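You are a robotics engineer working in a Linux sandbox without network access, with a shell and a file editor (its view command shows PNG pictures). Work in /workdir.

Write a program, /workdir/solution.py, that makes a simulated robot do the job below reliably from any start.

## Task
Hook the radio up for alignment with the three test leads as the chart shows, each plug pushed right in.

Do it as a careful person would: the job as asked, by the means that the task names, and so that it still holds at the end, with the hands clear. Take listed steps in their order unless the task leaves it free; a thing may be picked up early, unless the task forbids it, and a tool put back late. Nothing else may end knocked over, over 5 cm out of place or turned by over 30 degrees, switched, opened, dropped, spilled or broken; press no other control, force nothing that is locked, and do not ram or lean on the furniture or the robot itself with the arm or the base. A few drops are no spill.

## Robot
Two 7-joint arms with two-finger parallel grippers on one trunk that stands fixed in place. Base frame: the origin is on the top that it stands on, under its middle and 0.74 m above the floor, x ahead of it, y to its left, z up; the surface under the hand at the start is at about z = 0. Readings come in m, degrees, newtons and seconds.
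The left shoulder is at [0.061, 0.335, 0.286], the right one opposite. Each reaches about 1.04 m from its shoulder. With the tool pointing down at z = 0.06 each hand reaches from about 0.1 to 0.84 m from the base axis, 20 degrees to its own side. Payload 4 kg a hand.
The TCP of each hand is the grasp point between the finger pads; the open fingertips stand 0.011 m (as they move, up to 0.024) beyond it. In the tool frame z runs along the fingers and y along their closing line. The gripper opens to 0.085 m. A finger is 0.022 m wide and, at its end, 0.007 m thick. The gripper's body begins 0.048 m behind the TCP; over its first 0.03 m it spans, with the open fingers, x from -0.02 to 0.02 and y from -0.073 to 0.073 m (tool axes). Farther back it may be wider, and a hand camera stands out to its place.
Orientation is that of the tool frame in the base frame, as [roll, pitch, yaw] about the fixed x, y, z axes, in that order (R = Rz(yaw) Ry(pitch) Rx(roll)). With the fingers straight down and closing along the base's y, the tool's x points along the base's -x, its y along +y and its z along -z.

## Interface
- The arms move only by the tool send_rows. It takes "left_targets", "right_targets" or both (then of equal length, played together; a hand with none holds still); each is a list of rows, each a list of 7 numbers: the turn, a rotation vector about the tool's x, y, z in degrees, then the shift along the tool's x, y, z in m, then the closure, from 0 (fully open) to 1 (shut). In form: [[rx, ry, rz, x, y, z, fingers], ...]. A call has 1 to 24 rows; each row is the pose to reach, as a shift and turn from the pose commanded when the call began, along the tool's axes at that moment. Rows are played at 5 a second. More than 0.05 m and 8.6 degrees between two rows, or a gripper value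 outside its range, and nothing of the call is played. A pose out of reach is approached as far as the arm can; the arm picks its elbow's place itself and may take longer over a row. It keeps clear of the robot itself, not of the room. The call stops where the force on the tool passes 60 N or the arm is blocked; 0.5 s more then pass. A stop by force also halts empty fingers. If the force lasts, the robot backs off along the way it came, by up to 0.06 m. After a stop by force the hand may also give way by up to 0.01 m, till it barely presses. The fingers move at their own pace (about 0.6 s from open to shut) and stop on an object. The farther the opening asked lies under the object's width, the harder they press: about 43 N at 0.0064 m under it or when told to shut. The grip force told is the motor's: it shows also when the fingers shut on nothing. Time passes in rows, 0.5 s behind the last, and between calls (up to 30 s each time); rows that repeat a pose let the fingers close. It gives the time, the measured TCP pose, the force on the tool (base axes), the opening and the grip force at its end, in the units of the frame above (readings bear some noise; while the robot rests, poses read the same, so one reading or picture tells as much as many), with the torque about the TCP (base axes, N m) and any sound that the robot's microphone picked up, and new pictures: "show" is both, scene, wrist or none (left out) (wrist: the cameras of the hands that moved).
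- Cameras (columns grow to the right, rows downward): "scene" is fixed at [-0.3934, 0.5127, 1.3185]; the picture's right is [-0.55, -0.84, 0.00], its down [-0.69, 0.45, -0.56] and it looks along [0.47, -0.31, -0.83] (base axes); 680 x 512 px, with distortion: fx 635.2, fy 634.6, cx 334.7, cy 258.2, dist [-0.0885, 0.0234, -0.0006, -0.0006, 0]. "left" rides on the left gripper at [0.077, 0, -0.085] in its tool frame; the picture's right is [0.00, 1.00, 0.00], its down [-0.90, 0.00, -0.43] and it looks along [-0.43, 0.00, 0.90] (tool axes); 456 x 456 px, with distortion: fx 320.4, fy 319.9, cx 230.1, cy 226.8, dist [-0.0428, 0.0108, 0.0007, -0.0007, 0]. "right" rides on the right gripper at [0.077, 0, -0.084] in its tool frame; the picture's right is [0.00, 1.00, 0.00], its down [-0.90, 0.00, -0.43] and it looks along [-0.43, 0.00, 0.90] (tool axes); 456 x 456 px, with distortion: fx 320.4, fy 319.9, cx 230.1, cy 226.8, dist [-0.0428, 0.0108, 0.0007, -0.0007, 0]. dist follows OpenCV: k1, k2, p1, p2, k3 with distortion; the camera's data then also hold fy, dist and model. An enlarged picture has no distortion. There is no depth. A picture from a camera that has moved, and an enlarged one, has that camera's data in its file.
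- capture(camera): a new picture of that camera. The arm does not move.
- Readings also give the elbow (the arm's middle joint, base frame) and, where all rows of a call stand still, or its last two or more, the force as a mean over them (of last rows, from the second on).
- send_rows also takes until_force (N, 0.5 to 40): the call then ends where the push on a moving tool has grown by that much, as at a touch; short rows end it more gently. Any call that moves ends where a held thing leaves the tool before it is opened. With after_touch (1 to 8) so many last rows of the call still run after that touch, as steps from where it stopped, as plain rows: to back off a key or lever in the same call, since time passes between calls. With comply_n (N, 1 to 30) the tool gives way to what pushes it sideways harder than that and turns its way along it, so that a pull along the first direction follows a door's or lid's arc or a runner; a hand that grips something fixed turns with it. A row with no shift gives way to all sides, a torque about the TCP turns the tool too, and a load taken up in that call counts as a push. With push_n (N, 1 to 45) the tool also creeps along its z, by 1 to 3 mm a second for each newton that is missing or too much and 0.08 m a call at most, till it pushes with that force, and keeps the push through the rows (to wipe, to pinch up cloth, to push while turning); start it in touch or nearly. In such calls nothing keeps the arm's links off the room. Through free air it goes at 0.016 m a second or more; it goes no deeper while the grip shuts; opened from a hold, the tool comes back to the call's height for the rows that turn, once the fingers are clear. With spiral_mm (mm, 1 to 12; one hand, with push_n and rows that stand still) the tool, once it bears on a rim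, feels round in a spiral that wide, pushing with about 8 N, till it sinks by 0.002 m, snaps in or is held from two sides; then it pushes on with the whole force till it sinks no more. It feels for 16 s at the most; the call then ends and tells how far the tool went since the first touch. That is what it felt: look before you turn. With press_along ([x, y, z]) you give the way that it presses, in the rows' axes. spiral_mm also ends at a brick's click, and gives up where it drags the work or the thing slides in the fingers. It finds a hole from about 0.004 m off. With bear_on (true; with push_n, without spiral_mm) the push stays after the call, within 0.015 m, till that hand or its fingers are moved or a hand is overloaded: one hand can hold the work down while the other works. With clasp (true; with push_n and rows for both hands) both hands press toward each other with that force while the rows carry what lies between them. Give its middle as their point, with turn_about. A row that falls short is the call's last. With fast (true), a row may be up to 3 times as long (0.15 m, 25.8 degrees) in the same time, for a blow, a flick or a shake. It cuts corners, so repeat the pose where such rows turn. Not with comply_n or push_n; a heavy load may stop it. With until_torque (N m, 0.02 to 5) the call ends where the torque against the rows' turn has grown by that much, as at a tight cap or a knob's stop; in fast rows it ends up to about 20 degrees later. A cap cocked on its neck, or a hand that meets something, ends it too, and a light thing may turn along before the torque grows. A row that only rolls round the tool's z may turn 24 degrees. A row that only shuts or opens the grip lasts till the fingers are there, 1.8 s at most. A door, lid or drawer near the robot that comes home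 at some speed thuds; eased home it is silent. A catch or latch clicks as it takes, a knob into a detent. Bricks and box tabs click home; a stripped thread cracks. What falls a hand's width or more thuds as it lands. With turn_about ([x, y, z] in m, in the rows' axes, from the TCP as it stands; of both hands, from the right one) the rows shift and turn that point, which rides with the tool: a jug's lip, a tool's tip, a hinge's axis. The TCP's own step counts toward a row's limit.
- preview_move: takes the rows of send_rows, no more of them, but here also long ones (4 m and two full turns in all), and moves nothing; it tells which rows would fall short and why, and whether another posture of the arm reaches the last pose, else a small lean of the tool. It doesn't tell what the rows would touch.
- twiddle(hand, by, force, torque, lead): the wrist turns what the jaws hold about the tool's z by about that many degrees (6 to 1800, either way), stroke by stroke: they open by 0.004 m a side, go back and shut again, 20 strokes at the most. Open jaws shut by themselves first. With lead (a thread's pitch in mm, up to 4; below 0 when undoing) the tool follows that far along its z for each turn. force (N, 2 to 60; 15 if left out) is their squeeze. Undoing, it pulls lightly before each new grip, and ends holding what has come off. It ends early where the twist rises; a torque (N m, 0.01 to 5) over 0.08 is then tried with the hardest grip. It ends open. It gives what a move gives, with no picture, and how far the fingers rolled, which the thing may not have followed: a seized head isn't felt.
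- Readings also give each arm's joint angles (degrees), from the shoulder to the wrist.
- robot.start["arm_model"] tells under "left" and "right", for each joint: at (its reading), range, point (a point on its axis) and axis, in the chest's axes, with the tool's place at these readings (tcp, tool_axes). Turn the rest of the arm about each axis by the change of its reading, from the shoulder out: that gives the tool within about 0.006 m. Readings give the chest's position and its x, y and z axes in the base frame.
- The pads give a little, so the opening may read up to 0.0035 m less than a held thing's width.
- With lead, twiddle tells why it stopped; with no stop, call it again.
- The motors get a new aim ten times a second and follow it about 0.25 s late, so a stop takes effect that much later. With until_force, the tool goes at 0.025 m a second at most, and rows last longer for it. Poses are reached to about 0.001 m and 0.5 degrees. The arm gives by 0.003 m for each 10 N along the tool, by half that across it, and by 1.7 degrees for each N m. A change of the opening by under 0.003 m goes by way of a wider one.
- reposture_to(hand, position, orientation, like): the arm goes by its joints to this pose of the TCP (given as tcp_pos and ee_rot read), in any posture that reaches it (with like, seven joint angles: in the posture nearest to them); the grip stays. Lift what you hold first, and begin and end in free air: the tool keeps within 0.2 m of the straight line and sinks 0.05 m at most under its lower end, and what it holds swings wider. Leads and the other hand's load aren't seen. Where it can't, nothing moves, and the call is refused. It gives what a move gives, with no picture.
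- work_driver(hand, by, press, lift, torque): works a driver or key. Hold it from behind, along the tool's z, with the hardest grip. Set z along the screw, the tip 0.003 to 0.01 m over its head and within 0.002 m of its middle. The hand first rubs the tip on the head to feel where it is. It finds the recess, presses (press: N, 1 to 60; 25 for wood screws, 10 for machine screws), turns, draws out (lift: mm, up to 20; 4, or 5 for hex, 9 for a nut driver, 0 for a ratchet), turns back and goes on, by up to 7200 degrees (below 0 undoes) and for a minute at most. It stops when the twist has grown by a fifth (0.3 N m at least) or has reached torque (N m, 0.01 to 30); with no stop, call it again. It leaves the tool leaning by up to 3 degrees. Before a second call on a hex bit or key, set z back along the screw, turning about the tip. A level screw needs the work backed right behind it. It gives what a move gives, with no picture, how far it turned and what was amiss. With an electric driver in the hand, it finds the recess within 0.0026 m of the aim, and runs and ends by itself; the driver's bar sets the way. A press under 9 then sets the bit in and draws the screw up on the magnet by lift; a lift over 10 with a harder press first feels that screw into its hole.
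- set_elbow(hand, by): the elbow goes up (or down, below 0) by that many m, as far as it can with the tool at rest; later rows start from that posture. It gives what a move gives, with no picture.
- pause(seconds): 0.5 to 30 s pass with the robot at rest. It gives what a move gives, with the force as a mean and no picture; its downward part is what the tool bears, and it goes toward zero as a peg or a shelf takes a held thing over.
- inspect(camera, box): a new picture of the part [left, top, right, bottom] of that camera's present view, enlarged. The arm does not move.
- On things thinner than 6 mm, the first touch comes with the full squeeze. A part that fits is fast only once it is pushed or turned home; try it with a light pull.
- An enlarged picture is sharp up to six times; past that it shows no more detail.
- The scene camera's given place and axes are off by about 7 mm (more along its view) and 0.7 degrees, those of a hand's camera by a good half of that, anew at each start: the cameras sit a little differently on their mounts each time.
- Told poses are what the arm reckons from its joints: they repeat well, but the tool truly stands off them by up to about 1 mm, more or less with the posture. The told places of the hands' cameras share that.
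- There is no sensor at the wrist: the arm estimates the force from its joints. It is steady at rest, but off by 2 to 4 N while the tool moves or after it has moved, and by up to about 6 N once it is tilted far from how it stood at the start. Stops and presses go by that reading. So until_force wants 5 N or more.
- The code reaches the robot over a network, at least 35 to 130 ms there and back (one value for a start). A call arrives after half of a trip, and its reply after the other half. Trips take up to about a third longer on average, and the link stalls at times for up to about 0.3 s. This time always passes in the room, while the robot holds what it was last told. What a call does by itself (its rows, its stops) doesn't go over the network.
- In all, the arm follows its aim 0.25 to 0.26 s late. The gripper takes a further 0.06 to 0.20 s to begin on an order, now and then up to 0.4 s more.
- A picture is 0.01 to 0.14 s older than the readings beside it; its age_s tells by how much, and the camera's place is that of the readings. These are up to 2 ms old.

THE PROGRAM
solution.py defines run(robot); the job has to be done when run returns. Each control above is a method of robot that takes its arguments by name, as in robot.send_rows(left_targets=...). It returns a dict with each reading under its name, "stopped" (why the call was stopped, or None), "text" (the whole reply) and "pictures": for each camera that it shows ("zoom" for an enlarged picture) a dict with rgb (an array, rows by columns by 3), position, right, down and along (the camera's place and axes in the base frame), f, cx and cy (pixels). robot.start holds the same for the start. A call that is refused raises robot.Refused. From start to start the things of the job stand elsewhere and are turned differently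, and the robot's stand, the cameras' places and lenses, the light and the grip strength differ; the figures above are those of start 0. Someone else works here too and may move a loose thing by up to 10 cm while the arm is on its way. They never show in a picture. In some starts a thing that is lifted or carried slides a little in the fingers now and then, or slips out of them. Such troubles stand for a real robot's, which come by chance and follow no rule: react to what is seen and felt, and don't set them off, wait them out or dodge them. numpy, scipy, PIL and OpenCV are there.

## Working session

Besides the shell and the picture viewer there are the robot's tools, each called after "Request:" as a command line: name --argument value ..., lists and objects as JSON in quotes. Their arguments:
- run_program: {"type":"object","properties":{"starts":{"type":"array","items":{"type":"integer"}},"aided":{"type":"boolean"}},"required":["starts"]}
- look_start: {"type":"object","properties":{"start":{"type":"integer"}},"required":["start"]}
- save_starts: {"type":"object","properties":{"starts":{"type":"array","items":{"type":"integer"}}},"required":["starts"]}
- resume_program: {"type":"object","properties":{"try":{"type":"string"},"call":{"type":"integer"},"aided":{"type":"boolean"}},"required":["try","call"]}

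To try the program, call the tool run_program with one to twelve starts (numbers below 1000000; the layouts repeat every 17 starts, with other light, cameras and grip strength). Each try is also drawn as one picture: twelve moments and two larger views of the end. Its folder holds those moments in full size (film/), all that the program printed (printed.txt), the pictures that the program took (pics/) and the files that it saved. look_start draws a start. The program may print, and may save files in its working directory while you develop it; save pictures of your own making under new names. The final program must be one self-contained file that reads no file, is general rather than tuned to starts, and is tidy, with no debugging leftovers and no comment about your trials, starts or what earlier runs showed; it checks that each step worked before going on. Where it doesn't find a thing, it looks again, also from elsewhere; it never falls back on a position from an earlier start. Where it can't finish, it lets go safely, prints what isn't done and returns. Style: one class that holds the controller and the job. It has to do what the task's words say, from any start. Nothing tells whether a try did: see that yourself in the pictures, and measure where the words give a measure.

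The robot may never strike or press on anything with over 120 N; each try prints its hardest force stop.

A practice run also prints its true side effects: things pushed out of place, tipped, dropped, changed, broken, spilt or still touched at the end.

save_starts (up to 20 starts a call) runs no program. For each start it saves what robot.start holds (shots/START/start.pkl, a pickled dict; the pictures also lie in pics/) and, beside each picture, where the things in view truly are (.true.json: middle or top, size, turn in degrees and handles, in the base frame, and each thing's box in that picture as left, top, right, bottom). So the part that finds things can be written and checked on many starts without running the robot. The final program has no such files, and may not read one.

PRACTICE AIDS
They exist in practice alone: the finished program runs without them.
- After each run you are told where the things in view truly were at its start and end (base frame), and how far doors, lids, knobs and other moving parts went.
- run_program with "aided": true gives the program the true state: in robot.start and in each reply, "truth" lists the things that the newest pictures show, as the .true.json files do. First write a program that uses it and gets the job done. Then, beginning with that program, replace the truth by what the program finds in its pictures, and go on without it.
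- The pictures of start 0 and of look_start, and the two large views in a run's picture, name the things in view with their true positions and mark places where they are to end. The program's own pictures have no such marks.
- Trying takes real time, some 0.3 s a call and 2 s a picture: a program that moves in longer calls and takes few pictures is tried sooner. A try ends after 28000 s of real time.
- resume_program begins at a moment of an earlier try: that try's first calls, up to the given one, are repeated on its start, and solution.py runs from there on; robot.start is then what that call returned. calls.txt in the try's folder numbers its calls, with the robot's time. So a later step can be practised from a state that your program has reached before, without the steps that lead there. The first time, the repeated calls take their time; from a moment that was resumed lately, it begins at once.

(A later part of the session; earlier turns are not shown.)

```bash
cd /workdir && ls dev && wc -l dev/p*.py && tail -30 runs/026_start314/log.txt; cat dev/build.sh
```

```text
aided.py
all.sh
b_board.png
base.py
brief.sh
build.sh
c_board.png
cloud.py
debug.py
e1.py
e2.py
e3.py
e4.py
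e5.py
e5h.py
e6.py
ed.py
g2.py
g3.py
grips.py
inject.py
layouts.txt
lib.py
m0.png
m1.png
m2.png
mock.py
mock0.py
mont.py
ortho.py
p1_head.py
p2_room.py
p3_vis.py
p4_ctrl.py
p4_old.py
p5_see.py
p6_job.py
p6_old.py
pk.py
quiet.py
rand.py
rand.sh
rep.py
rod.py
smoke.py
stats.py
t.py
t2.py
t3.py
tile.py
v.png
x1.py
x2.py
   149 dev/p1_head.py
    81 dev/p2_room.py
   414 dev/p3_vis.py
   301 dev/p4_ctrl.py
   256 dev/p4_old.py
   199 dev/p5_see.py
   406 dev/p6_job.py
   204 dev/p6_old.py
     8 dev/pk.py
  2018 total
  #1 353.6 left look at the red cable [0.169 0.174 0.441] way -79 q [ 36  -9 -25  91   6 108  20] w 0.0853 cpu 0.8
    look 3 cable_points left 
  #3 358.5 left look at the red cable [0.271 0.264 0.44 ] way 0 q [ 11  -2  -2  86  -3 110 -13] w 0.0853 cpu 0.7
    look 5 cable_points left 
  #5 361.9 left look at the red cable [0.134 0.373 0.431] way 38 q [  2 -37  28 105  -5 106 -19] w 0.0853 cpu 0.6
    look 7 cable_points left 
  #8 379.5 right the red cable [0.158 0.26  0.219] way 58 q [  50   45  -36   70   -1   63 -131] w 0.034 cpu 4.2
   feel [-0.5  0.2  1. ] [-1.3  0.2 -0.8]
Traceback (most recent call last):
  File "solution.py", line 1629, in run
    try: test(s)
         ~~~~^^^
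  File "solution.py", line 1638, in test
    s.lay_over(c,-c[:,0])
    ~~~~~~~~~~^^^^^^^^^^^
  File "solution.py", line 1354, in lay_over
    self.feel(hand, place, 6)
    ~~~~~~~~~^^^^^^^^^^^^^^^^
TypeError: Debug.feel() takes 3 positional arguments but 4 were given

CRASH
#!/bin/bash
cd /workdir/dev; cat p1_head.py p2_room.py p3_vis.py p4_ctrl.py p5_see.py p6_job.py "$@" > ../solution.py; python3 -m pyflakes ../solution.py 2>/dev/null; python3 -c "import ast;ast.parse(open('/workdir/solution.py').read())"; wc -l ../solution.py
```

```bash
cd /workdir && cat dev/p1_head.py dev/p2*.py
```

```text
"""Hooks the radio up for alignment with the three test leads.

For each lead, one hand takes a plug off the bench with a slanted grip and lifts it until the other plug hangs
free. The other hand takes that one in the air. Each hand then sets its plug over its socket by sight and pushes it
in until it snaps home. Lengths are in m, and angles in degrees unless they are rotation vectors.
"""
from collections import namedtuple
from contextlib import suppress
from functools import lru_cache
from itertools import product

import cv2
import numpy as np
from scipy.spatial.transform import Rotation, Slerp

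HANDS = ("left", "right")
OTHER = {"left": "right", "right": "left"}
SIDE = {"left": 1.0, "right": -1.0}
AHEAD, LEFT, UP = np.eye(3)

JOINT_MARGIN = 5.0
WOUND_WRIST = 45.0  # past this roll, the wrist has too little room left for the turns of plugging in
FINGERTIP = 0.024
FULL_OPENING = 0.085
PLUG_OPENING = 0.034

# Instruments: place along the board (to the left), width and paint.
INSTRUMENTS = {"generator": (0.2675, 0.15, (60, 110, 140)), "radio": (0.0875, 0.18, (230, 218, 175)),
               "meter": (-0.1075, 0.18, (150, 150, 153)), "speaker": (-0.2775, 0.13, (135, 75, 45))}
# Sockets: their instrument, and their place to the left of its middle.
SOCKETS = {"AF OUT": ("generator", 0.0375), "RF OUT": ("generator", -0.0375),
           "AERIAL": ("radio", 0.06), "PICK-UP": ("radio", 0.0), "SPEAKER": ("radio", -0.06),
           "3 OHM": ("meter", 0.06), "15 OHM": ("meter", 0.0), "OUT": ("meter", -0.06), "IN": ("speaker", 0.0)}
# What the chart shows: for each lead, the socket at its left end and at its right end.
CHART = {"red": {"left": "RF OUT", "right": "AERIAL"}, "yellow": {"left": "SPEAKER", "right": "15 OHM"},
         "blue": {"left": "OUT", "right": "IN"}}
PANEL_HEIGHT, PANEL_DEPTH, SOCKET_ROW, SOCKET_RADIUS = 0.068, 0.13, -0.04, 0.011
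CHART_WIDTH, CHART_LENGTH, CHART_LEAN = 0.42, 0.305, 30.0
WHITE, BLACK = (230, 228, 222), (55, 55, 57)

BODY_WIDTH, BODY_LENGTH, BOOT_LENGTH = 0.014, 0.032, 0.010
PIN_LENGTH = {"red": 0.0095, "yellow": 0.030, "blue": 0.030}
PIN_RADIUS = {"red": 0.00275, "yellow": 0.0032, "blue": 0.0032}
LEAD_PAINT = {"red": (215, 45, 40), "yellow": (235, 195, 40), "blue": (35, 70, 205)}
HUES = {"red": (1.0, 13.0), "yellow": (47.0, 20.0), "blue": (232.0, 17.0)}
SLANTS, STEEP_SLANTS = (30, 35, 40, 45), (60, 75, 90, 110, 130)
NO_ROLL = np.array([1, 1, 1, 1, 1, 0])
GRIP_DOUBT = (0.004, 0.001, 0.004, 0.015, 0.15, 0.1)
LYING_DOUBT = (0.0001, 0.01, 0.01, 0.2, 0.003, 0.05)
FREE_DOUBT = (0.015, 0.015, 0.015, 0.1, 0.1, 0.3)
GRIP_FIT = 0.4
LEAD_SPAN = 0.26
HANG_HEIGHT, HANG_DROP = 0.53, 0.335

Plug = namedtuple("Plug", "centre top across along")
View = namedtuple("View", "rgb position axes focal centre")
Sight = namedtuple("Sight", "view shade outline")
Aim = namedtuple("Aim", "mouth from_two_sides")
# A pose for the tool, with the places that it goes on to and the change of its slant on the way to the last one.
Goal = namedtuple("Goal", "position axes cost then wound_cost pivot", defaults=(0.0, (), 0.0, 0.0))


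class Setback(Exception):
    """A step did not work out."""


class Shortfall(Setback):
    """An arm did not get to a pose, though nothing stopped it."""


def unit(v):
    v = np.asarray(v, float)
    return v / np.maximum(np.linalg.norm(v, axis=-1, keepdims=True), 1e-12)


def norm(v):
    return np.linalg.norm(v, axis=-1)


def turn(rotvec):
    """Rotation matrix of a rotation vector in radians."""
    return Rotation.from_rotvec(rotvec).as_matrix()


def heading(degrees):
    """Level unit vector that is turned by that much from straight ahead."""
    return np.array([np.cos(np.radians(degrees)), np.sin(np.radians(degrees)), 0.0])


def slanted_axes(along, side, slant):
    """Tool axes for a plug that points `along`, with the hand `slant` degrees off its axis toward `side`."""
    side = unit(side - along * (side @ along))
    s, c = np.sin(np.radians(slant)), np.cos(np.radians(slant))
    z, x = along * c - side * s, along * s + side * c
    return np.column_stack([x, np.cross(z, x), z])


def pivoted(axes, changes):
    """Tool axes after each of these changes of the slant."""
    return axes @ turn(np.outer(np.radians(changes), -LEFT))


# ---------------------------------------------------------------- arm model

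def arm_frames(arm, q):
    """TCP, tool axes, joint places and joint axes for rows of joint angles."""
    q = np.atleast_2d(q)
    angle = np.radians(q - arm["at"])[:, :, None, None]
    steps = np.eye(3) + np.sin(angle) * arm["cross"] + (1 - np.cos(angle)) * (arm["cross"] @ arm["cross"])
    axes = np.broadcast_to(np.eye(3), (len(q), 3, 3))
    place = np.broadcast_to(arm["point"][0], (len(q), 3))
    places, pivots = [], []
    for i in range(7):
        places.append(place)
        pivots.append(axes @ arm["axis"][i])
        axes = axes @ steps[:, i]
        place = place + axes @ (arm["point"][i + 1] - arm["point"][i])
    return place, axes @ arm["tool"], np.stack(places, 1), np.stack(pivots, 1)


def arm_solve(arm, position, axes, q, rounds=40):
    """Joint angles near each row of q that reach the pose, and which rows got there."""
    q = np.array(np.atleast_2d(q), float)
    for _ in range(rounds):
        tcp, tool, places, pivots = arm_frames(arm, q)
        twist = Rotation.from_matrix(axes @ tool.transpose(0, 2, 1)).as_rotvec()
        error = np.hstack([position - tcp, 0.3 * twist])
        reached = norm(error) < 2e-4
        if reached.all():
            break
        jt = np.concatenate([np.cross(pivots, tcp[:, None] - places), 0.3 * pivots], 2)
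        pull = np.linalg.solve(jt.transpose(0, 2, 1) @ jt + 1e-4 * np.eye(6), error[..., None])
        step = np.degrees(jt @ pull)[..., 0]
        q += step * np.minimum(1, 25 / (np.abs(step).max(1, keepdims=True) + 1e-9))
    return q, reached


def joint_room(arm, q):
    """Degrees that are left to the nearest joint limit."""
    return np.minimum(q - arm["range"][:, 0], arm["range"][:, 1] - q).min(-1)


def read_arm(start, hand):
    model = start["arm_model"][hand]
    axis = unit(model["axis"])
    u, _, vt = np.linalg.svd(np.array(model["tool_axes"]).T)
    return {"at": np.array(model["at"]), "range": np.array(model["range"]), "axis": axis, "tool": u @ vt,
            "point": np.vstack([model["point"], model["tcp"]]) + start["chest position"],
            "cross": np.cross(np.eye(3), axis[:, None])}


def arm_postures(arm, position, axes, near, rng, seeds):
    """Postures for each of several poses: the joint angles, and the pose that each row reaches."""
    which = np.repeat(np.arange(len(position)), seeds)
    q = rng.uniform(arm["range"][:, 0], arm["range"][:, 1], (len(which), 7))
    q[::seeds] = near
    q, reached = arm_solve(arm, position[which], axes[which], q, 30)
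    q, which = q[reached], which[reached]
    if not len(q):
        return q, which
    q = np.vstack([q, q * [1, -1, 1, 1, 1, 1, 1] + [180, 0, 180, 0, 0, 0, 0]])
    q = np.vstack([q, q * [1, 1, 1, 1, 1, -1, 1] + [0, 0, 0, 0, 180, 0, 180]])
    which = np.tile(which, 4)
    q, reached = arm_solve(arm, position[which], axes[which], q, 5)
    q = (q + 180) % 360 - 180
    reached &= (joint_room(arm, q) > JOINT_MARGIN) & (np.abs(q[:, [2, 4]]) < 120).all(1) & (q[:, 5] > 0)
    return q[reached], which[reached]


def arm_follow(arm, q, positions, axes):
    """Postures that the arm takes along paths of poses (paths by steps), and which paths it can follow."""
    q = np.broadcast_to(q, (len(positions), 7))
    limit = np.minimum(JOINT_MARGIN, joint_room(arm, q) - 1)
    track, followed = [], np.ones(len(q), bool)
    for k in range(positions.shape[1]):
        after, reached = arm_solve(arm, positions[:, k], axes[:, k], q, 4)
        followed &= reached & (np.abs(after - q).max(1) < 20) & (joint_room(arm, after) > limit)
        track.append(after)
        q = after
    return np.stack(track, 1), followed


def tool_balls(opening):
    """Balls (x, y, z, radius) in the tool frame that cover wrist, cameras, gripper and fingers."""
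    half = opening / 2
    reach = FINGERTIP - 0.013 * (opening / FULL_OPENING) ** 2
    balls = [(0, 0, z, 0.05) for z in (-0.26, -0.22, -0.18, -0.145)]
    balls += [(0, 0, -0.112, 0.047), (0.083, 0, -0.098, 0.027), (0.055, 0, -0.152, 0.03)]
    for s in (-1, 1):
        balls += [(0.055, s * 0.03, -0.152, 0.03), (0, s * 0.02, -0.078, 0.028), (0, s * 0.05, -0.075, 0.027),
                  (0, s * (0.03 + half / 2), -0.045, 0.025), (0, s * (half + 0.012), reach - 0.045, 0.017),
                  (0, s * (half + 0.006), reach - 0.024, 0.012)]
        balls += [(x, s * (half + 0.004), reach - 0.004, 0.004) for x in (-0.007, 0.007)]
    return np.array(balls)


def arm_balls(arm, q, tool):
    """Centres and radii of balls that cover the arm: 5 of the column, 6 upper arm, 6 forearm, then the tool."""
    tcp, axes, places, _ = arm_frames(arm, q)
    shoulder, elbow, wrist = places[:, 1:2], places[:, 3:4], places[:, 5:6]
    share = np.linspace(0, 1, 7)[1:, None]
    column = shoulder - UP * np.linspace(0.25, 0, 5)[:, None]
    centres = np.concatenate([column, shoulder + share * (elbow - shoulder), elbow + share * (wrist - elbow),
                              tcp[:, None] + tool[:, :3] @ axes.transpose(0, 2, 1)], 1)
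    radii = np.r_[[0.055] * 4, 0.07, [0.06] * 5, 0.075, [0.055] * 5, 0.06, tool[:, 3]]
    return centres.astype(np.float32), radii.astype(np.float32)


def ball_gap(centres, radii, other_centres, other_radii):
    """Least gap between two sets of balls, for each posture."""
    squared = ((centres ** 2).sum(-1)[..., None] + (other_centres ** 2).sum(-1)[..., None, :]
               - 2 * centres @ np.swapaxes(other_centres, -1, -2))
    return ((np.sqrt(np.maximum(squared, 0)) - other_radii).min(-1) - radii).min(-1)


def box(low, high, origin=np.zeros(3), axes=np.eye(3)):
    """A box between two corners of a frame, as its middle, axes and half sizes."""
    low, high = np.array(low, float), np.array(high, float)
    return origin + axes @ (low + high) / 2, axes, np.abs(high - low) / 2


def box_distance(points, boxes):
    """Distance of points from the nearest box; below zero inside."""
    flat = np.ascontiguousarray(np.reshape(points, (-1, 3)).T, np.float32)
    nearest = np.full(flat.shape[1], np.inf, np.float32)
    for middle, axes, half in boxes:
        out = np.abs(np.float32(axes.T) @ flat - np.float32(axes.T @ middle)[:, None]) - np.float32(half)[:, None]
        distance = np.sqrt((np.maximum(out, 0) ** 2).sum(0)) + np.minimum(out.max(0), 0)
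        nearest = np.minimum(nearest, distance)
    return nearest.reshape(np.shape(points)[:-1])
```

```bash
cd /workdir && cat dev/p3_vis.py
```

```text
def place_frame(place):
    """Origin and axes of a place (x, y, turn) on the bench."""
    return np.array([place[0], place[1], 0.0]), turn(UP * np.radians(place[2]))


def placed(place, points):
    origin, axes = place_frame(place)
    return origin + points @ axes.T


def chart_frame(place):
    """Origin (middle of the lower edge) and axes of the leaning chart."""
    origin, axes = place_frame(place)
    return origin, axes @ turn(LEFT * np.radians(CHART_LEAN))


def plug_axes(plug):
    return np.column_stack(plug[1:])


def carried(plug, origin, axes):
    """A plug that is given in a frame, in the frame that holds that one."""
    return Plug(origin + axes @ plug.centre, *(axes @ plug_axes(plug)).T)


def moved(plug, change):
    """The plug after a shift and a turn, both in its own axes."""
    return carried(Plug(change[:3], *turn(change[3:6]).T), plug.centre, plug_axes(plug))


def plug_at(centre, along, roll=0.0):
    """A plug with a flat on top, or rolled from that about its axis."""
    return Plug(centre, *(slanted_axes(along, UP + 1e-3 * AHEAD, 0) @ turn(UP * np.radians(roll))).T)


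def grip_place(slant, depth):
    """Middle of the plug's body in the tool frame, its axis `depth` inside the foremost corner of the pads."""
    s, c = np.sin(np.radians(slant)), np.cos(np.radians(slant))
    corner = np.array([-0.011 * np.clip((90 - slant) / 25, -1, 1), 0, FINGERTIP])
    return corner + depth * np.array([c, 0, -s]) + 0.003 * np.array([s, 0, c])


def finger_drop(axes):
    """How far the lowest corner of the shut fingertips is under the TCP."""
    return abs(axes[2, 0]) * 0.011 - axes[2, 2] * FINGERTIP


def grip_slant(grip):
    return np.degrees(np.arctan2(grip.along[0], grip.along[2]))


# ---------------------------------------------------------------- pictures

def picture_axes(picture):
    return np.column_stack([picture["right"], picture["down"], picture["along"]])


def project(view, points):
    local = (points - view.position) @ view.axes
    return view.centre + view.focal * local[..., :2] / np.maximum(local[..., 2:], 1e-3)


def sight_line(view, pixel):
    return unit(view.axes @ np.r_[(pixel - view.centre) / view.focal, 1])


def scale_at(view, point):
    """Pixels for each metre at that point."""
    return view.focal / max((point - view.position) @ view.axes[:, 2], 0.03)


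def sample(image, pixels):
    """Values of a picture at rows of pixels; NaN outside it."""
    return cv2.remap(image, np.float32(pixels), None, cv2.INTER_LINEAR, borderValue=(np.nan,) * 3)


def tint(view, colour):
    """How much each pixel has the lead's colour, from 0 to 1."""
    hue, saturation, value = cv2.split(cv2.cvtColor(cv2.GaussianBlur(view.rgb, (0, 0), 0.9), cv2.COLOR_RGB2HSV))
    middle, spread = HUES[colour]
    off = ((hue - middle + 180) % 360 - 180) / spread
    return np.clip((saturation * value / (value + 8) - 0.2) / 0.6, 0, 1) / (1 + off ** 4)


def gloom(view):
    """How dark and grey each pixel is, as sockets and fingers are."""
    _, saturation, value = cv2.split(cv2.cvtColor(cv2.GaussianBlur(view.rgb, (0, 0), 0.9), cv2.COLOR_RGB2HSV))
    return -np.log(value + 8) - saturation * value / (value + 8)


def grid(*ranges):
    return np.stack(np.meshgrid(*ranges, indexing="ij"), -1).reshape(-1, len(ranges))


def around(reach, step):
    return np.arange(-reach, reach + step / 2, step)


def ring(radius, count, height=0.0):
    angles = (np.arange(count) + 0.5) * 2 * np.pi / count
    return np.column_stack([radius * np.cos(angles), radius * np.sin(angles), np.full(count, height)])


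def outline(view, corners, part=slice(None), count=80):
    """Points round the outline of a convex part, as weights of the corners, and their normals in the picture."""
    pixels, one = project(view, corners[part]), np.eye(len(corners))[part]
    hull = cv2.convexHull(np.float32(pixels), returnPoints=False).ravel()
    sides = pixels[np.roll(hull, -1)] - pixels[hull]
    way = np.r_[0, np.cumsum(norm(sides) + 1e-6)]
    share, side = np.modf(np.interp((np.arange(count) + 0.5) / count * way[-1], way, np.arange(len(way))))
    side = side.astype(int)
    weights = (1 - share[:, None]) * one[hull[side]] + share[:, None] * one[np.roll(hull, -1)[side]]
    return weights, unit(sides[side, ::-1] * [1, -1])


@lru_cache
def plug_corners(colour):
    """Corners of a plug's eight-sided body (32), boot (16) and pin (16). The pin points along z."""
    radius, half, pin = BODY_WIDTH / 2 / np.cos(np.pi / 8), BODY_LENGTH / 2, PIN_RADIUS[colour]
    rings = [(radius - 0.0004, half), (radius, half - 0.0004), (radius, 0.001 - half), (radius - 0.001, -half),
             (0.0045, -half), (0.0032, -half - BOOT_LENGTH), (pin, half), (pin, half + PIN_LENGTH[colour])]
    return np.vstack([ring(size, 8, height) for size, height in rings])


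def plug_outline(view, corners):
    """Outline of what shows of a plug's colour: its body, less the boot or the pin where that stands in front."""
    body = outline(view, corners, slice(32))
    rear, front = corners[32:40].mean(0), corners[48:56].mean(0)
    level = (view.position - rear) @ unit(front - rear)
    if 0 < level < BODY_LENGTH:
        return body
    cover = outline(view, corners, slice(32, 48) if level <= 0 else slice(48, 64), 40)
    on_body, on_cover = project(view, body[0] @ corners), project(view, cover[0] @ corners)
    free = ((on_body[:, None] - on_cover) * cover[1]).sum(2).max(1) > 0
    over = ((on_cover[:, None] - on_body) * body[1]).sum(2).max(1) < 0
    return np.vstack([body[0][free], cover[0][over]]), np.vstack([body[1][free], -cover[1][over]])


def plug_creases(view, corners):
    """Points on the long edges between the faces of a plug that are in view, with normals to their darker side."""
    front, rear, one = corners[8:16], corners[16:24], np.eye(len(corners))
    facing = np.argsort(-unit(front - front.mean(0)) @ (view.position - front.mean(0)))[:2]
    share = np.linspace(0.1, 0.9, 14)[:, None, None]
    weights = (1 - share) * one[8 + facing] + share * one[16 + facing]
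    normals = unit((project(view, front) - project(view, rear))[facing, ::-1] * [1, -1])
    pixels, step = project(view, weights @ corners), 0.0015 * scale_at(view, corners[0]) * normals
    fall = np.nansum(sample(view.rgb, pixels - step) - sample(view.rgb, pixels + step), (0, 2))
    return np.vstack(weights), np.tile(normals * np.where(fall < 0, -1, 1)[:, None], (len(share), 1))


def plug_sights(view, colour):
    return [Sight(view, tint(view, colour), plug_outline),
            Sight(view, 1.5 * np.log(cv2.GaussianBlur(view.rgb.sum(2), (0, 0), 0.9) + 20), plug_creases)]


def outline_scores(sight, corners, shifts, slack=0.0008):
    """For each shift of a body, the share of its outline across which the shade falls off."""
    weights, normals = sight.outline(sight.view, corners)
    pixels = project(sight.view, weights @ corners + shifts[:, None])
    step = slack * scale_at(sight.view, corners[0]) * normals
    fall = sample(sight.shade, pixels - step) - sample(sight.shade, pixels + step)
    return np.clip(np.nan_to_num(fall) / 0.3, -1, 1).mean(1)


def trace(sight, corners, reach):
    """Edges of the shade within `reach` pixels of a body's outline: weights, normals, and pixels (NaN for none)."""
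    weights, normals = sight.outline(sight.view, corners)
    pixels = project(sight.view, weights @ corners)
    steps = np.arange(-int(reach) - 2, int(reach) + 3)
    profile = sample(sight.shade, pixels[:, None] + steps[:, None] * normals[:, None])
    fall = np.nan_to_num(profile[:, :-4] - profile[:, 4:]) * (1 - 0.4 * (steps[2:-2] / reach) ** 2)
    pixels = pixels + steps[2:-2][fall.argmax(1), None] * normals
    colours = sample(sight.view.rgb, pixels[:, None] + np.linspace(-3, 3, 13)[:, None] * normals[:, None])
    colours -= colours[:, -1:]
    inside = (colours * colours[:, :1]).sum(2) / ((colours[:, :1] ** 2).sum(2) + 1e-6)
    fine = inside.sum(1) / 2 - 3.25
    fine[(fall.max(1) < 0.1) | (np.abs(fine) > 2.5)] = np.nan
    return weights, normals, pixels + fine[:, None] * normals


def fit_outlines(sights, bodies, doubt, reach, first=None):
    """Fits numbers so that the outlines of bodies lie on edges.

    `bodies` gives for these numbers the corners of one body for each sight. The numbers are zero to within their
    doubt, and the edges are within `reach` at first. Returns the numbers and, for each sight, the share of the
    outline that lies on an edge.
    """
    def misses(numbers):
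        return [np.nan_to_num(((project(sight.view, weights @ corners) - pixels) * normals).sum(1), nan=99.0)
                for sight, corners, (weights, normals, pixels) in zip(sights, bodies(numbers * doubt), edges)]

    doubt = np.asarray(doubt, float)
    numbers = np.zeros(len(doubt)) if first is None else first / doubt
    for share in (1, 1, 0.6, 0.4, 0.2, 0.1, 0, 0):
        shapes = bodies(numbers * doubt)
        reaches = [3 + share * reach * scale_at(sight.view, corners[0]) for sight, corners in zip(sights, shapes)]
        edges = list(map(trace, sights, shapes, reaches))
        slack = np.concatenate([np.full(len(edge[0]), pixels / 4) for edge, pixels in zip(edges, reaches)])
        miss, step = np.concatenate(misses(numbers)), np.zeros(len(doubt))
        slopes = np.array([np.concatenate(misses(numbers + 0.01 * one)) - miss for one in np.eye(len(doubt))]) / 0.01
        for _ in range(5):
            weighted = slopes / (slack * (1 + ((miss + step @ slopes) / (2 * slack)) ** 2)) ** 2
            step = -np.linalg.solve(weighted @ slopes.T + np.eye(len(doubt)), weighted @ miss + numbers)
        numbers = numbers + step
    return numbers * doubt, np.array([np.exp(-(miss / 1.2) ** 2).mean() for miss in misses(numbers)])


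def see_fingers(view, tcp, axes):
    """How far off their true place (tool axes) the wide open fingertips appear; None if they are not seen well."""
    edge = np.array([(-10.7, 0, -35), (-10.7, 0, -3.3), (-9.7, 0, -1), (-7.4, 0, 0), (7.4, 0, 0), (9.7, 0, -1),
                     (9.7, 6, -1)]) / 1000 + [0, FULL_OPENING / 2, 0.011]
    fingers, sight = [tcp + (edge * [1, side, 1]) @ axes.T for side in (-1, 1)], Sight(view, gloom(view), outline)
    shifts = grid(around(0.011, 0.001), around(0.011, 0.001), around(0.021, 0.0015)) @ view.axes.T
    first = shifts[sum(outline_scores(sight, finger, shifts) for finger in fingers).argmax()]
    roll = np.outer([-1, 1], view.axes[:, 1])[:, None]
    numbers, shares = fit_outlines([sight] * 2, lambda numbers: fingers + numbers[:3] + numbers[3] * roll,
                                   [0.005, 0.005, 0.005, 0.0005], 0.0005, np.r_[first, 0])
    return numbers[:3] @ axes if shares.min() > 0.25 else None


def socket_corners(mouth):
    return mouth + ring(SOCKET_RADIUS, 40)


def see_socket(view, mouth, reach):
    """Where on the panel the socket near `mouth` appears; None if it is not seen well."""
    sight, shifts = Sight(view, gloom(view), outline), grid(around(reach, 0.001), around(reach, 0.001), [0.0])
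    corners = socket_corners(mouth)
    first = shifts[outline_scores(sight, corners, shifts).argmax()]
    shift, shares = fit_outlines([sight], lambda shift: [corners + shift], [0.01, 0.01, 0.0002], 0.001, first)
    return mouth + shift if shares[0] > 0.3 else None


def panel_patches(name, shift=0.0):
    """Coloured patches (middle, half sizes, colour) of an instrument's panel, `shift` to the left."""
    _, width, paint = INSTRUMENTS[name]
    patches = [(0, 0, PANEL_DEPTH / 2, width / 2, paint)]
    patches += [(SOCKET_ROW, y, 0.0098, 0.0098, BLACK) for owner, y in SOCKETS.values() if owner == name]
    if name == "speaker":
        patches += [(0.018, 0, 0.022, 0.022, BLACK)]
    else:
        patches += [(0.024, 0.017, 0.02, 0.042, WHITE), (0.025, 0.031 - width / 2, 0.011, 0.011, BLACK)]
    return [((x, y + shift, PANEL_HEIGHT), (a, b, 0), colour) for x, y, a, b, colour in patches]


def chart_patches():
    """Coloured patches of the chart, in its own frame."""
    patches = [(0, CHART_LENGTH / 2, CHART_WIDTH / 2, CHART_LENGTH / 2, WHITE)]
    for height, (colour, ends) in zip((0.23, 0.165, 0.1), CHART.items()):
        patches += [(0, height - 0.009, 0.064, 0.005, LEAD_PAINT[colour])]
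        patches += [(0.131 * SIDE[end], height, 0.067, 0.028, INSTRUMENTS[SOCKETS[name][0]][2])
                    for end, name in ends.items()]
    return [((0, y, z), (0, a, b), colour) for y, z, a, b, colour in patches]


def tone(rgb):
    """Colours on a scale on which the light only adds, and on which hue counts for more than brightness."""
    logs = np.log(np.float32(rgb) + 25)
    return logs - 0.6 * logs.mean(-1, keepdims=True)


def likeness(views, points, colours, places, blur):
    """For each place (x, y, turn) of the points, how well they match their colours, and the share of them in view."""
    spun = np.exp(1j * np.radians(places[:, 2:])) * (points[:, 0] + 1j * points[:, 1])
    points = np.stack(np.broadcast_arrays(places[:, :1] + spun.real, places[:, 1:2] + spun.imag, points[:, 2]), -1)
    total, count = 0.0, 1e-9
    for view in views:
        soft = cv2.GaussianBlur(tone(view.rgb), (0, 0), blur * view.focal / norm(points.mean((0, 1)) - view.position))
        down, right = (np.indices(soft.shape[:2]) - view.centre[::-1, None, None]) / view.focal
        soft[(down > 0.53) | ((down > 0.1) & (np.abs(right) > 0.29))] = np.nan  # the gripper's part of the picture
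        seen = sample(soft, project(view, points))
        there = np.isfinite(seen)
        number = there.sum(1, keepdims=True)
        a, b = [np.where(there, values, np.float32(0)) for values in (seen, tone(colours))]
        a, b = [(values - values.sum(1, keepdims=True) / np.float32(number + 1e-6)) * there for values in (a, b)]
        match = (a * b).sum((1, 2)) / np.sqrt((a * a).sum((1, 2)) * (b * b).sum((1, 2)) + 0.1)
        total, count = total + match * number[:, 0, 0], count + number[:, 0, 0]
    return total / count, count / len(colours)


def locate(views, patches, place, reach, lean=0.0):
    """The place (x, y, turn) within reach of the given one at which the patches show, and their likeness there."""
    middles, halves, paints = map(np.array, zip(*patches))
    points = np.random.default_rng(0).uniform((middles - halves).min(0), (middles + halves).max(0), (1500, 3))
    inside = (np.abs(points[:, None] - middles) < halves + 1e-6).all(2)
    colours = paints[::-1][inside[:, ::-1].argmax(1)][inside.any(1)]
    points = points[inside.any(1)] @ turn(LEFT * np.radians(lean)).T
    for step, count in ((0.015, 200), (0.005, 600), (0.0015, 1500)):
        steps = step * np.array([1, 1, 200])
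        places = place + grid(*map(around, reach, steps))
        match, share = likeness(views, points[:count], colours[:count], places, step / 2.5)
        best = np.argmax(match * share / (share + 0.15))
        place, reach = places[best], steps * 4 / 3
    return place, match[best] * min(1.0, share[best] / 0.5)


def plug_body(colour, plug, change=np.zeros(6)):
    """Corners of a plug after a small change of its pose."""
    plug = moved(plug, change)
    return plug.centre + plug_corners(colour) @ plug_axes(plug).T


def blobs(view, colour, distance):
    """Pixels in the middle of patches of the lead's colour that are as thick as a plug, the most marked first."""
    shrink = min(1.0, 1000 * distance / view.focal)
    shade = cv2.resize(tint(view, colour), None, fx=shrink, fy=shrink, interpolation=cv2.INTER_AREA)
    scale = shrink * view.focal / distance
    thin, wide = [cv2.getStructuringElement(cv2.MORPH_ELLIPSE, (int(size * scale) | 1,) * 2) for size in (0.0085, 0.04)]
    thick = cv2.morphologyEx(shade, cv2.MORPH_OPEN, thin) - cv2.morphologyEx(shade, cv2.MORPH_OPEN, wide)
    found = []
    for level in (0.6, 0.45, 0.33, 0.22, 0.15):
        _, labels, sizes, middles = cv2.connectedComponentsWithStats(np.uint8(thick > level))
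        areas = sizes[:, 4] / (scale ** 2 * BODY_WIDTH * BODY_LENGTH)
        taken = {0, *(labels[int(y), int(x)] for x, y in found)}
        found += [middles[k] for k in np.argsort(np.abs(areas - 1)) if k not in taken and 0.25 < areas[k] < 3.5]
    return [(middle + 0.5) / shrink - 0.5 for middle in found]


def boot_sign(sight, plug):
    """Above zero where the black boot and the cable show behind the plug rather than in front of it."""
    steps = BODY_LENGTH / 2 + np.array([0.004, 0.006, 0.008, 0.013, 0.015, 0.017])
    pixels = project(sight.view, plug.centre + np.outer([-1, 1], steps)[..., None] * plug.along)
    signs = np.hstack([-0.5 * np.log(sample(sight.view.rgb, pixels[:, :3]).max(2) + 8),
                       sample(sight.shade, pixels[:, 3:])])
    return np.nan_to_num(signs[0] - signs[1]).sum() / 3


def see_plug(view, colour, guesses, doubt):
    """The plug that fits the view best among those near the guesses, and how well it fits (0 to 1)."""
    sights, tried, fits = plug_sights(view, colour), [], []
    shifts = grid(around(0.012, 0.002), around(0.012, 0.002), [0.0])
    if doubt is not LYING_DOUBT:
        shifts = shifts @ view.axes.T
    for guess in guesses:
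        scores = outline_scores(sights[0], plug_body(colour, guess), shifts, 0.002)
        guess = guess._replace(centre=guess.centre + shifts[scores.argmax()])
        tried.append((scores.max() + 0.3 * np.tanh(2 * boot_sign(sights[0], guess)), guess))
    for _, guess in sorted(tried, key=lambda entry: -entry[0])[:6]:
        change, _ = fit_outlines(sights[:1], lambda change: [plug_body(colour, guess, change)], doubt, 0.003)
        change, shares = fit_outlines(sights, lambda change: [plug_body(colour, guess, change)] * 2, doubt, 0.0015,
                                      change)
        plug = moved(guess, change)
        fits.append((plug, shares @ [0.75, 0.25] * (boot_sign(sights[0], plug) > 0.1)))
    return max(fits, key=lambda fit: fit[1])


def front_outline(view, corners):
    """The outline of a plug's front end. Farther back, the pads mirror its colour."""
    weights, normals = plug_outline(view, corners)
    front = (weights @ plug_corners("red"))[:, 2] > 0.009
    return weights[front], normals[front]


def boot_outline(view, corners):
    """The edge between a plug's rear face and its black boot."""
    weights, normals = outline(view, corners, slice(32, 48))
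    rim = weights[:, 32:40].sum(1) > 0.999
    return weights[rim], -normals[rim]


def gripped_sights(view, colour):
    body, creases = plug_sights(view, colour)
    light = np.log(cv2.GaussianBlur(view.rgb, (0, 0), 0.9).max(2) + 8)
    return [body._replace(outline=front_outline), Sight(view, light + body.shade / 2, boot_outline), creases]


def see_gripped(view, colour, plug):
    """The plug between the fingers, which may have slid and swivelled, the roll of its flats, and how well it fits."""
    def body(change, roll):
        return plug_body(colour, moved(plug, change * NO_ROLL), np.r_[np.zeros(5), roll + change[5]])

    sights, fits = gripped_sights(view, colour), []
    shifts = grid(around(0.005, 0.005), around(0.003, 0.0005), around(0.012, 0.0005))
    for swivel, roll in [*product((0.0, -0.15, 0.15), (0.0, -0.25, 0.25)), (-0.4, 0.0), (0.4, 0.0)]:
        corners = body(np.array([0, 0, 0, 0, swivel, 0]), roll)
        scores = sum(outline_scores(sight, corners, shifts @ plug_axes(plug).T) for sight in sights[:2])
        change, shares = fit_outlines(sights, lambda change: [body(change, roll)] * 3, GRIP_DOUBT, 0.0015,
                                      np.r_[shifts[np.argmax(scores - 8 * norm(shifts))], 0, swivel, 0])
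        fits.append((moved(plug, change * NO_ROLL), roll + change[5], shares.mean() - 0.1 * abs(change[4])))
    return max(fits, key=lambda fit: fit[2])


def see_over_socket(own, side, colour, plug, roll, mouth):
    """Refines a gripped plug and the socket under it with a view from the side, whose own place is less sure.

    None where the cable or a finger hides too much in that view.
    """
    def bodies(numbers):
        body = plug_body(colour, moved(plug, numbers[:6] * NO_ROLL), np.r_[np.zeros(5), roll + numbers[5]])
        shapes = [body] * 3 + [socket_corners(mouth + numbers[6:9])]
        return shapes + [corners + numbers[9:] for corners in shapes]

    sights = [sight for view in (own, side)
              for sight in (*gripped_sights(view, colour), Sight(view, gloom(view), outline))]
    shifts = grid(around(0.009, 0.0005), around(0.009, 0.0005), [0.0]) @ side.axes.T
    shift = shifts[np.argmax(outline_scores(sights[-1], socket_corners(mouth), shifts) - 25 * norm(shifts))]
    numbers, shares = fit_outlines(sights, bodies, [*GRIP_DOUBT, 0.003, 0.003, 0.001, 0.003, 0.003, 0.003], 0.002,
                                   np.r_[np.zeros(9), shift])
    front, boot, _, socket = shares[4:]
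    if front + boot < 1 or socket < 0.4 or norm(numbers[:3]) > 0.005:
        return None
    return moved(plug, numbers[:6] * NO_ROLL), mouth + numbers[6:9]


def see_cable(views, colour, middle):
    """Points round `middle` that have the lead's colour in all the views."""
    points = middle + grid(around(0.16, 0.004), around(0.22, 0.004), around(0.124, 0.004))
    for view in views:
        shade = np.pad(cv2.dilate(tint(view, colour), np.ones((5, 5))), 1)
        columns, rows = np.clip(project(view, points) + 1.5, 0, len(shade) - 1).astype(int).T
        points = points[shade[rows, columns] > 0.35]
    return points
```

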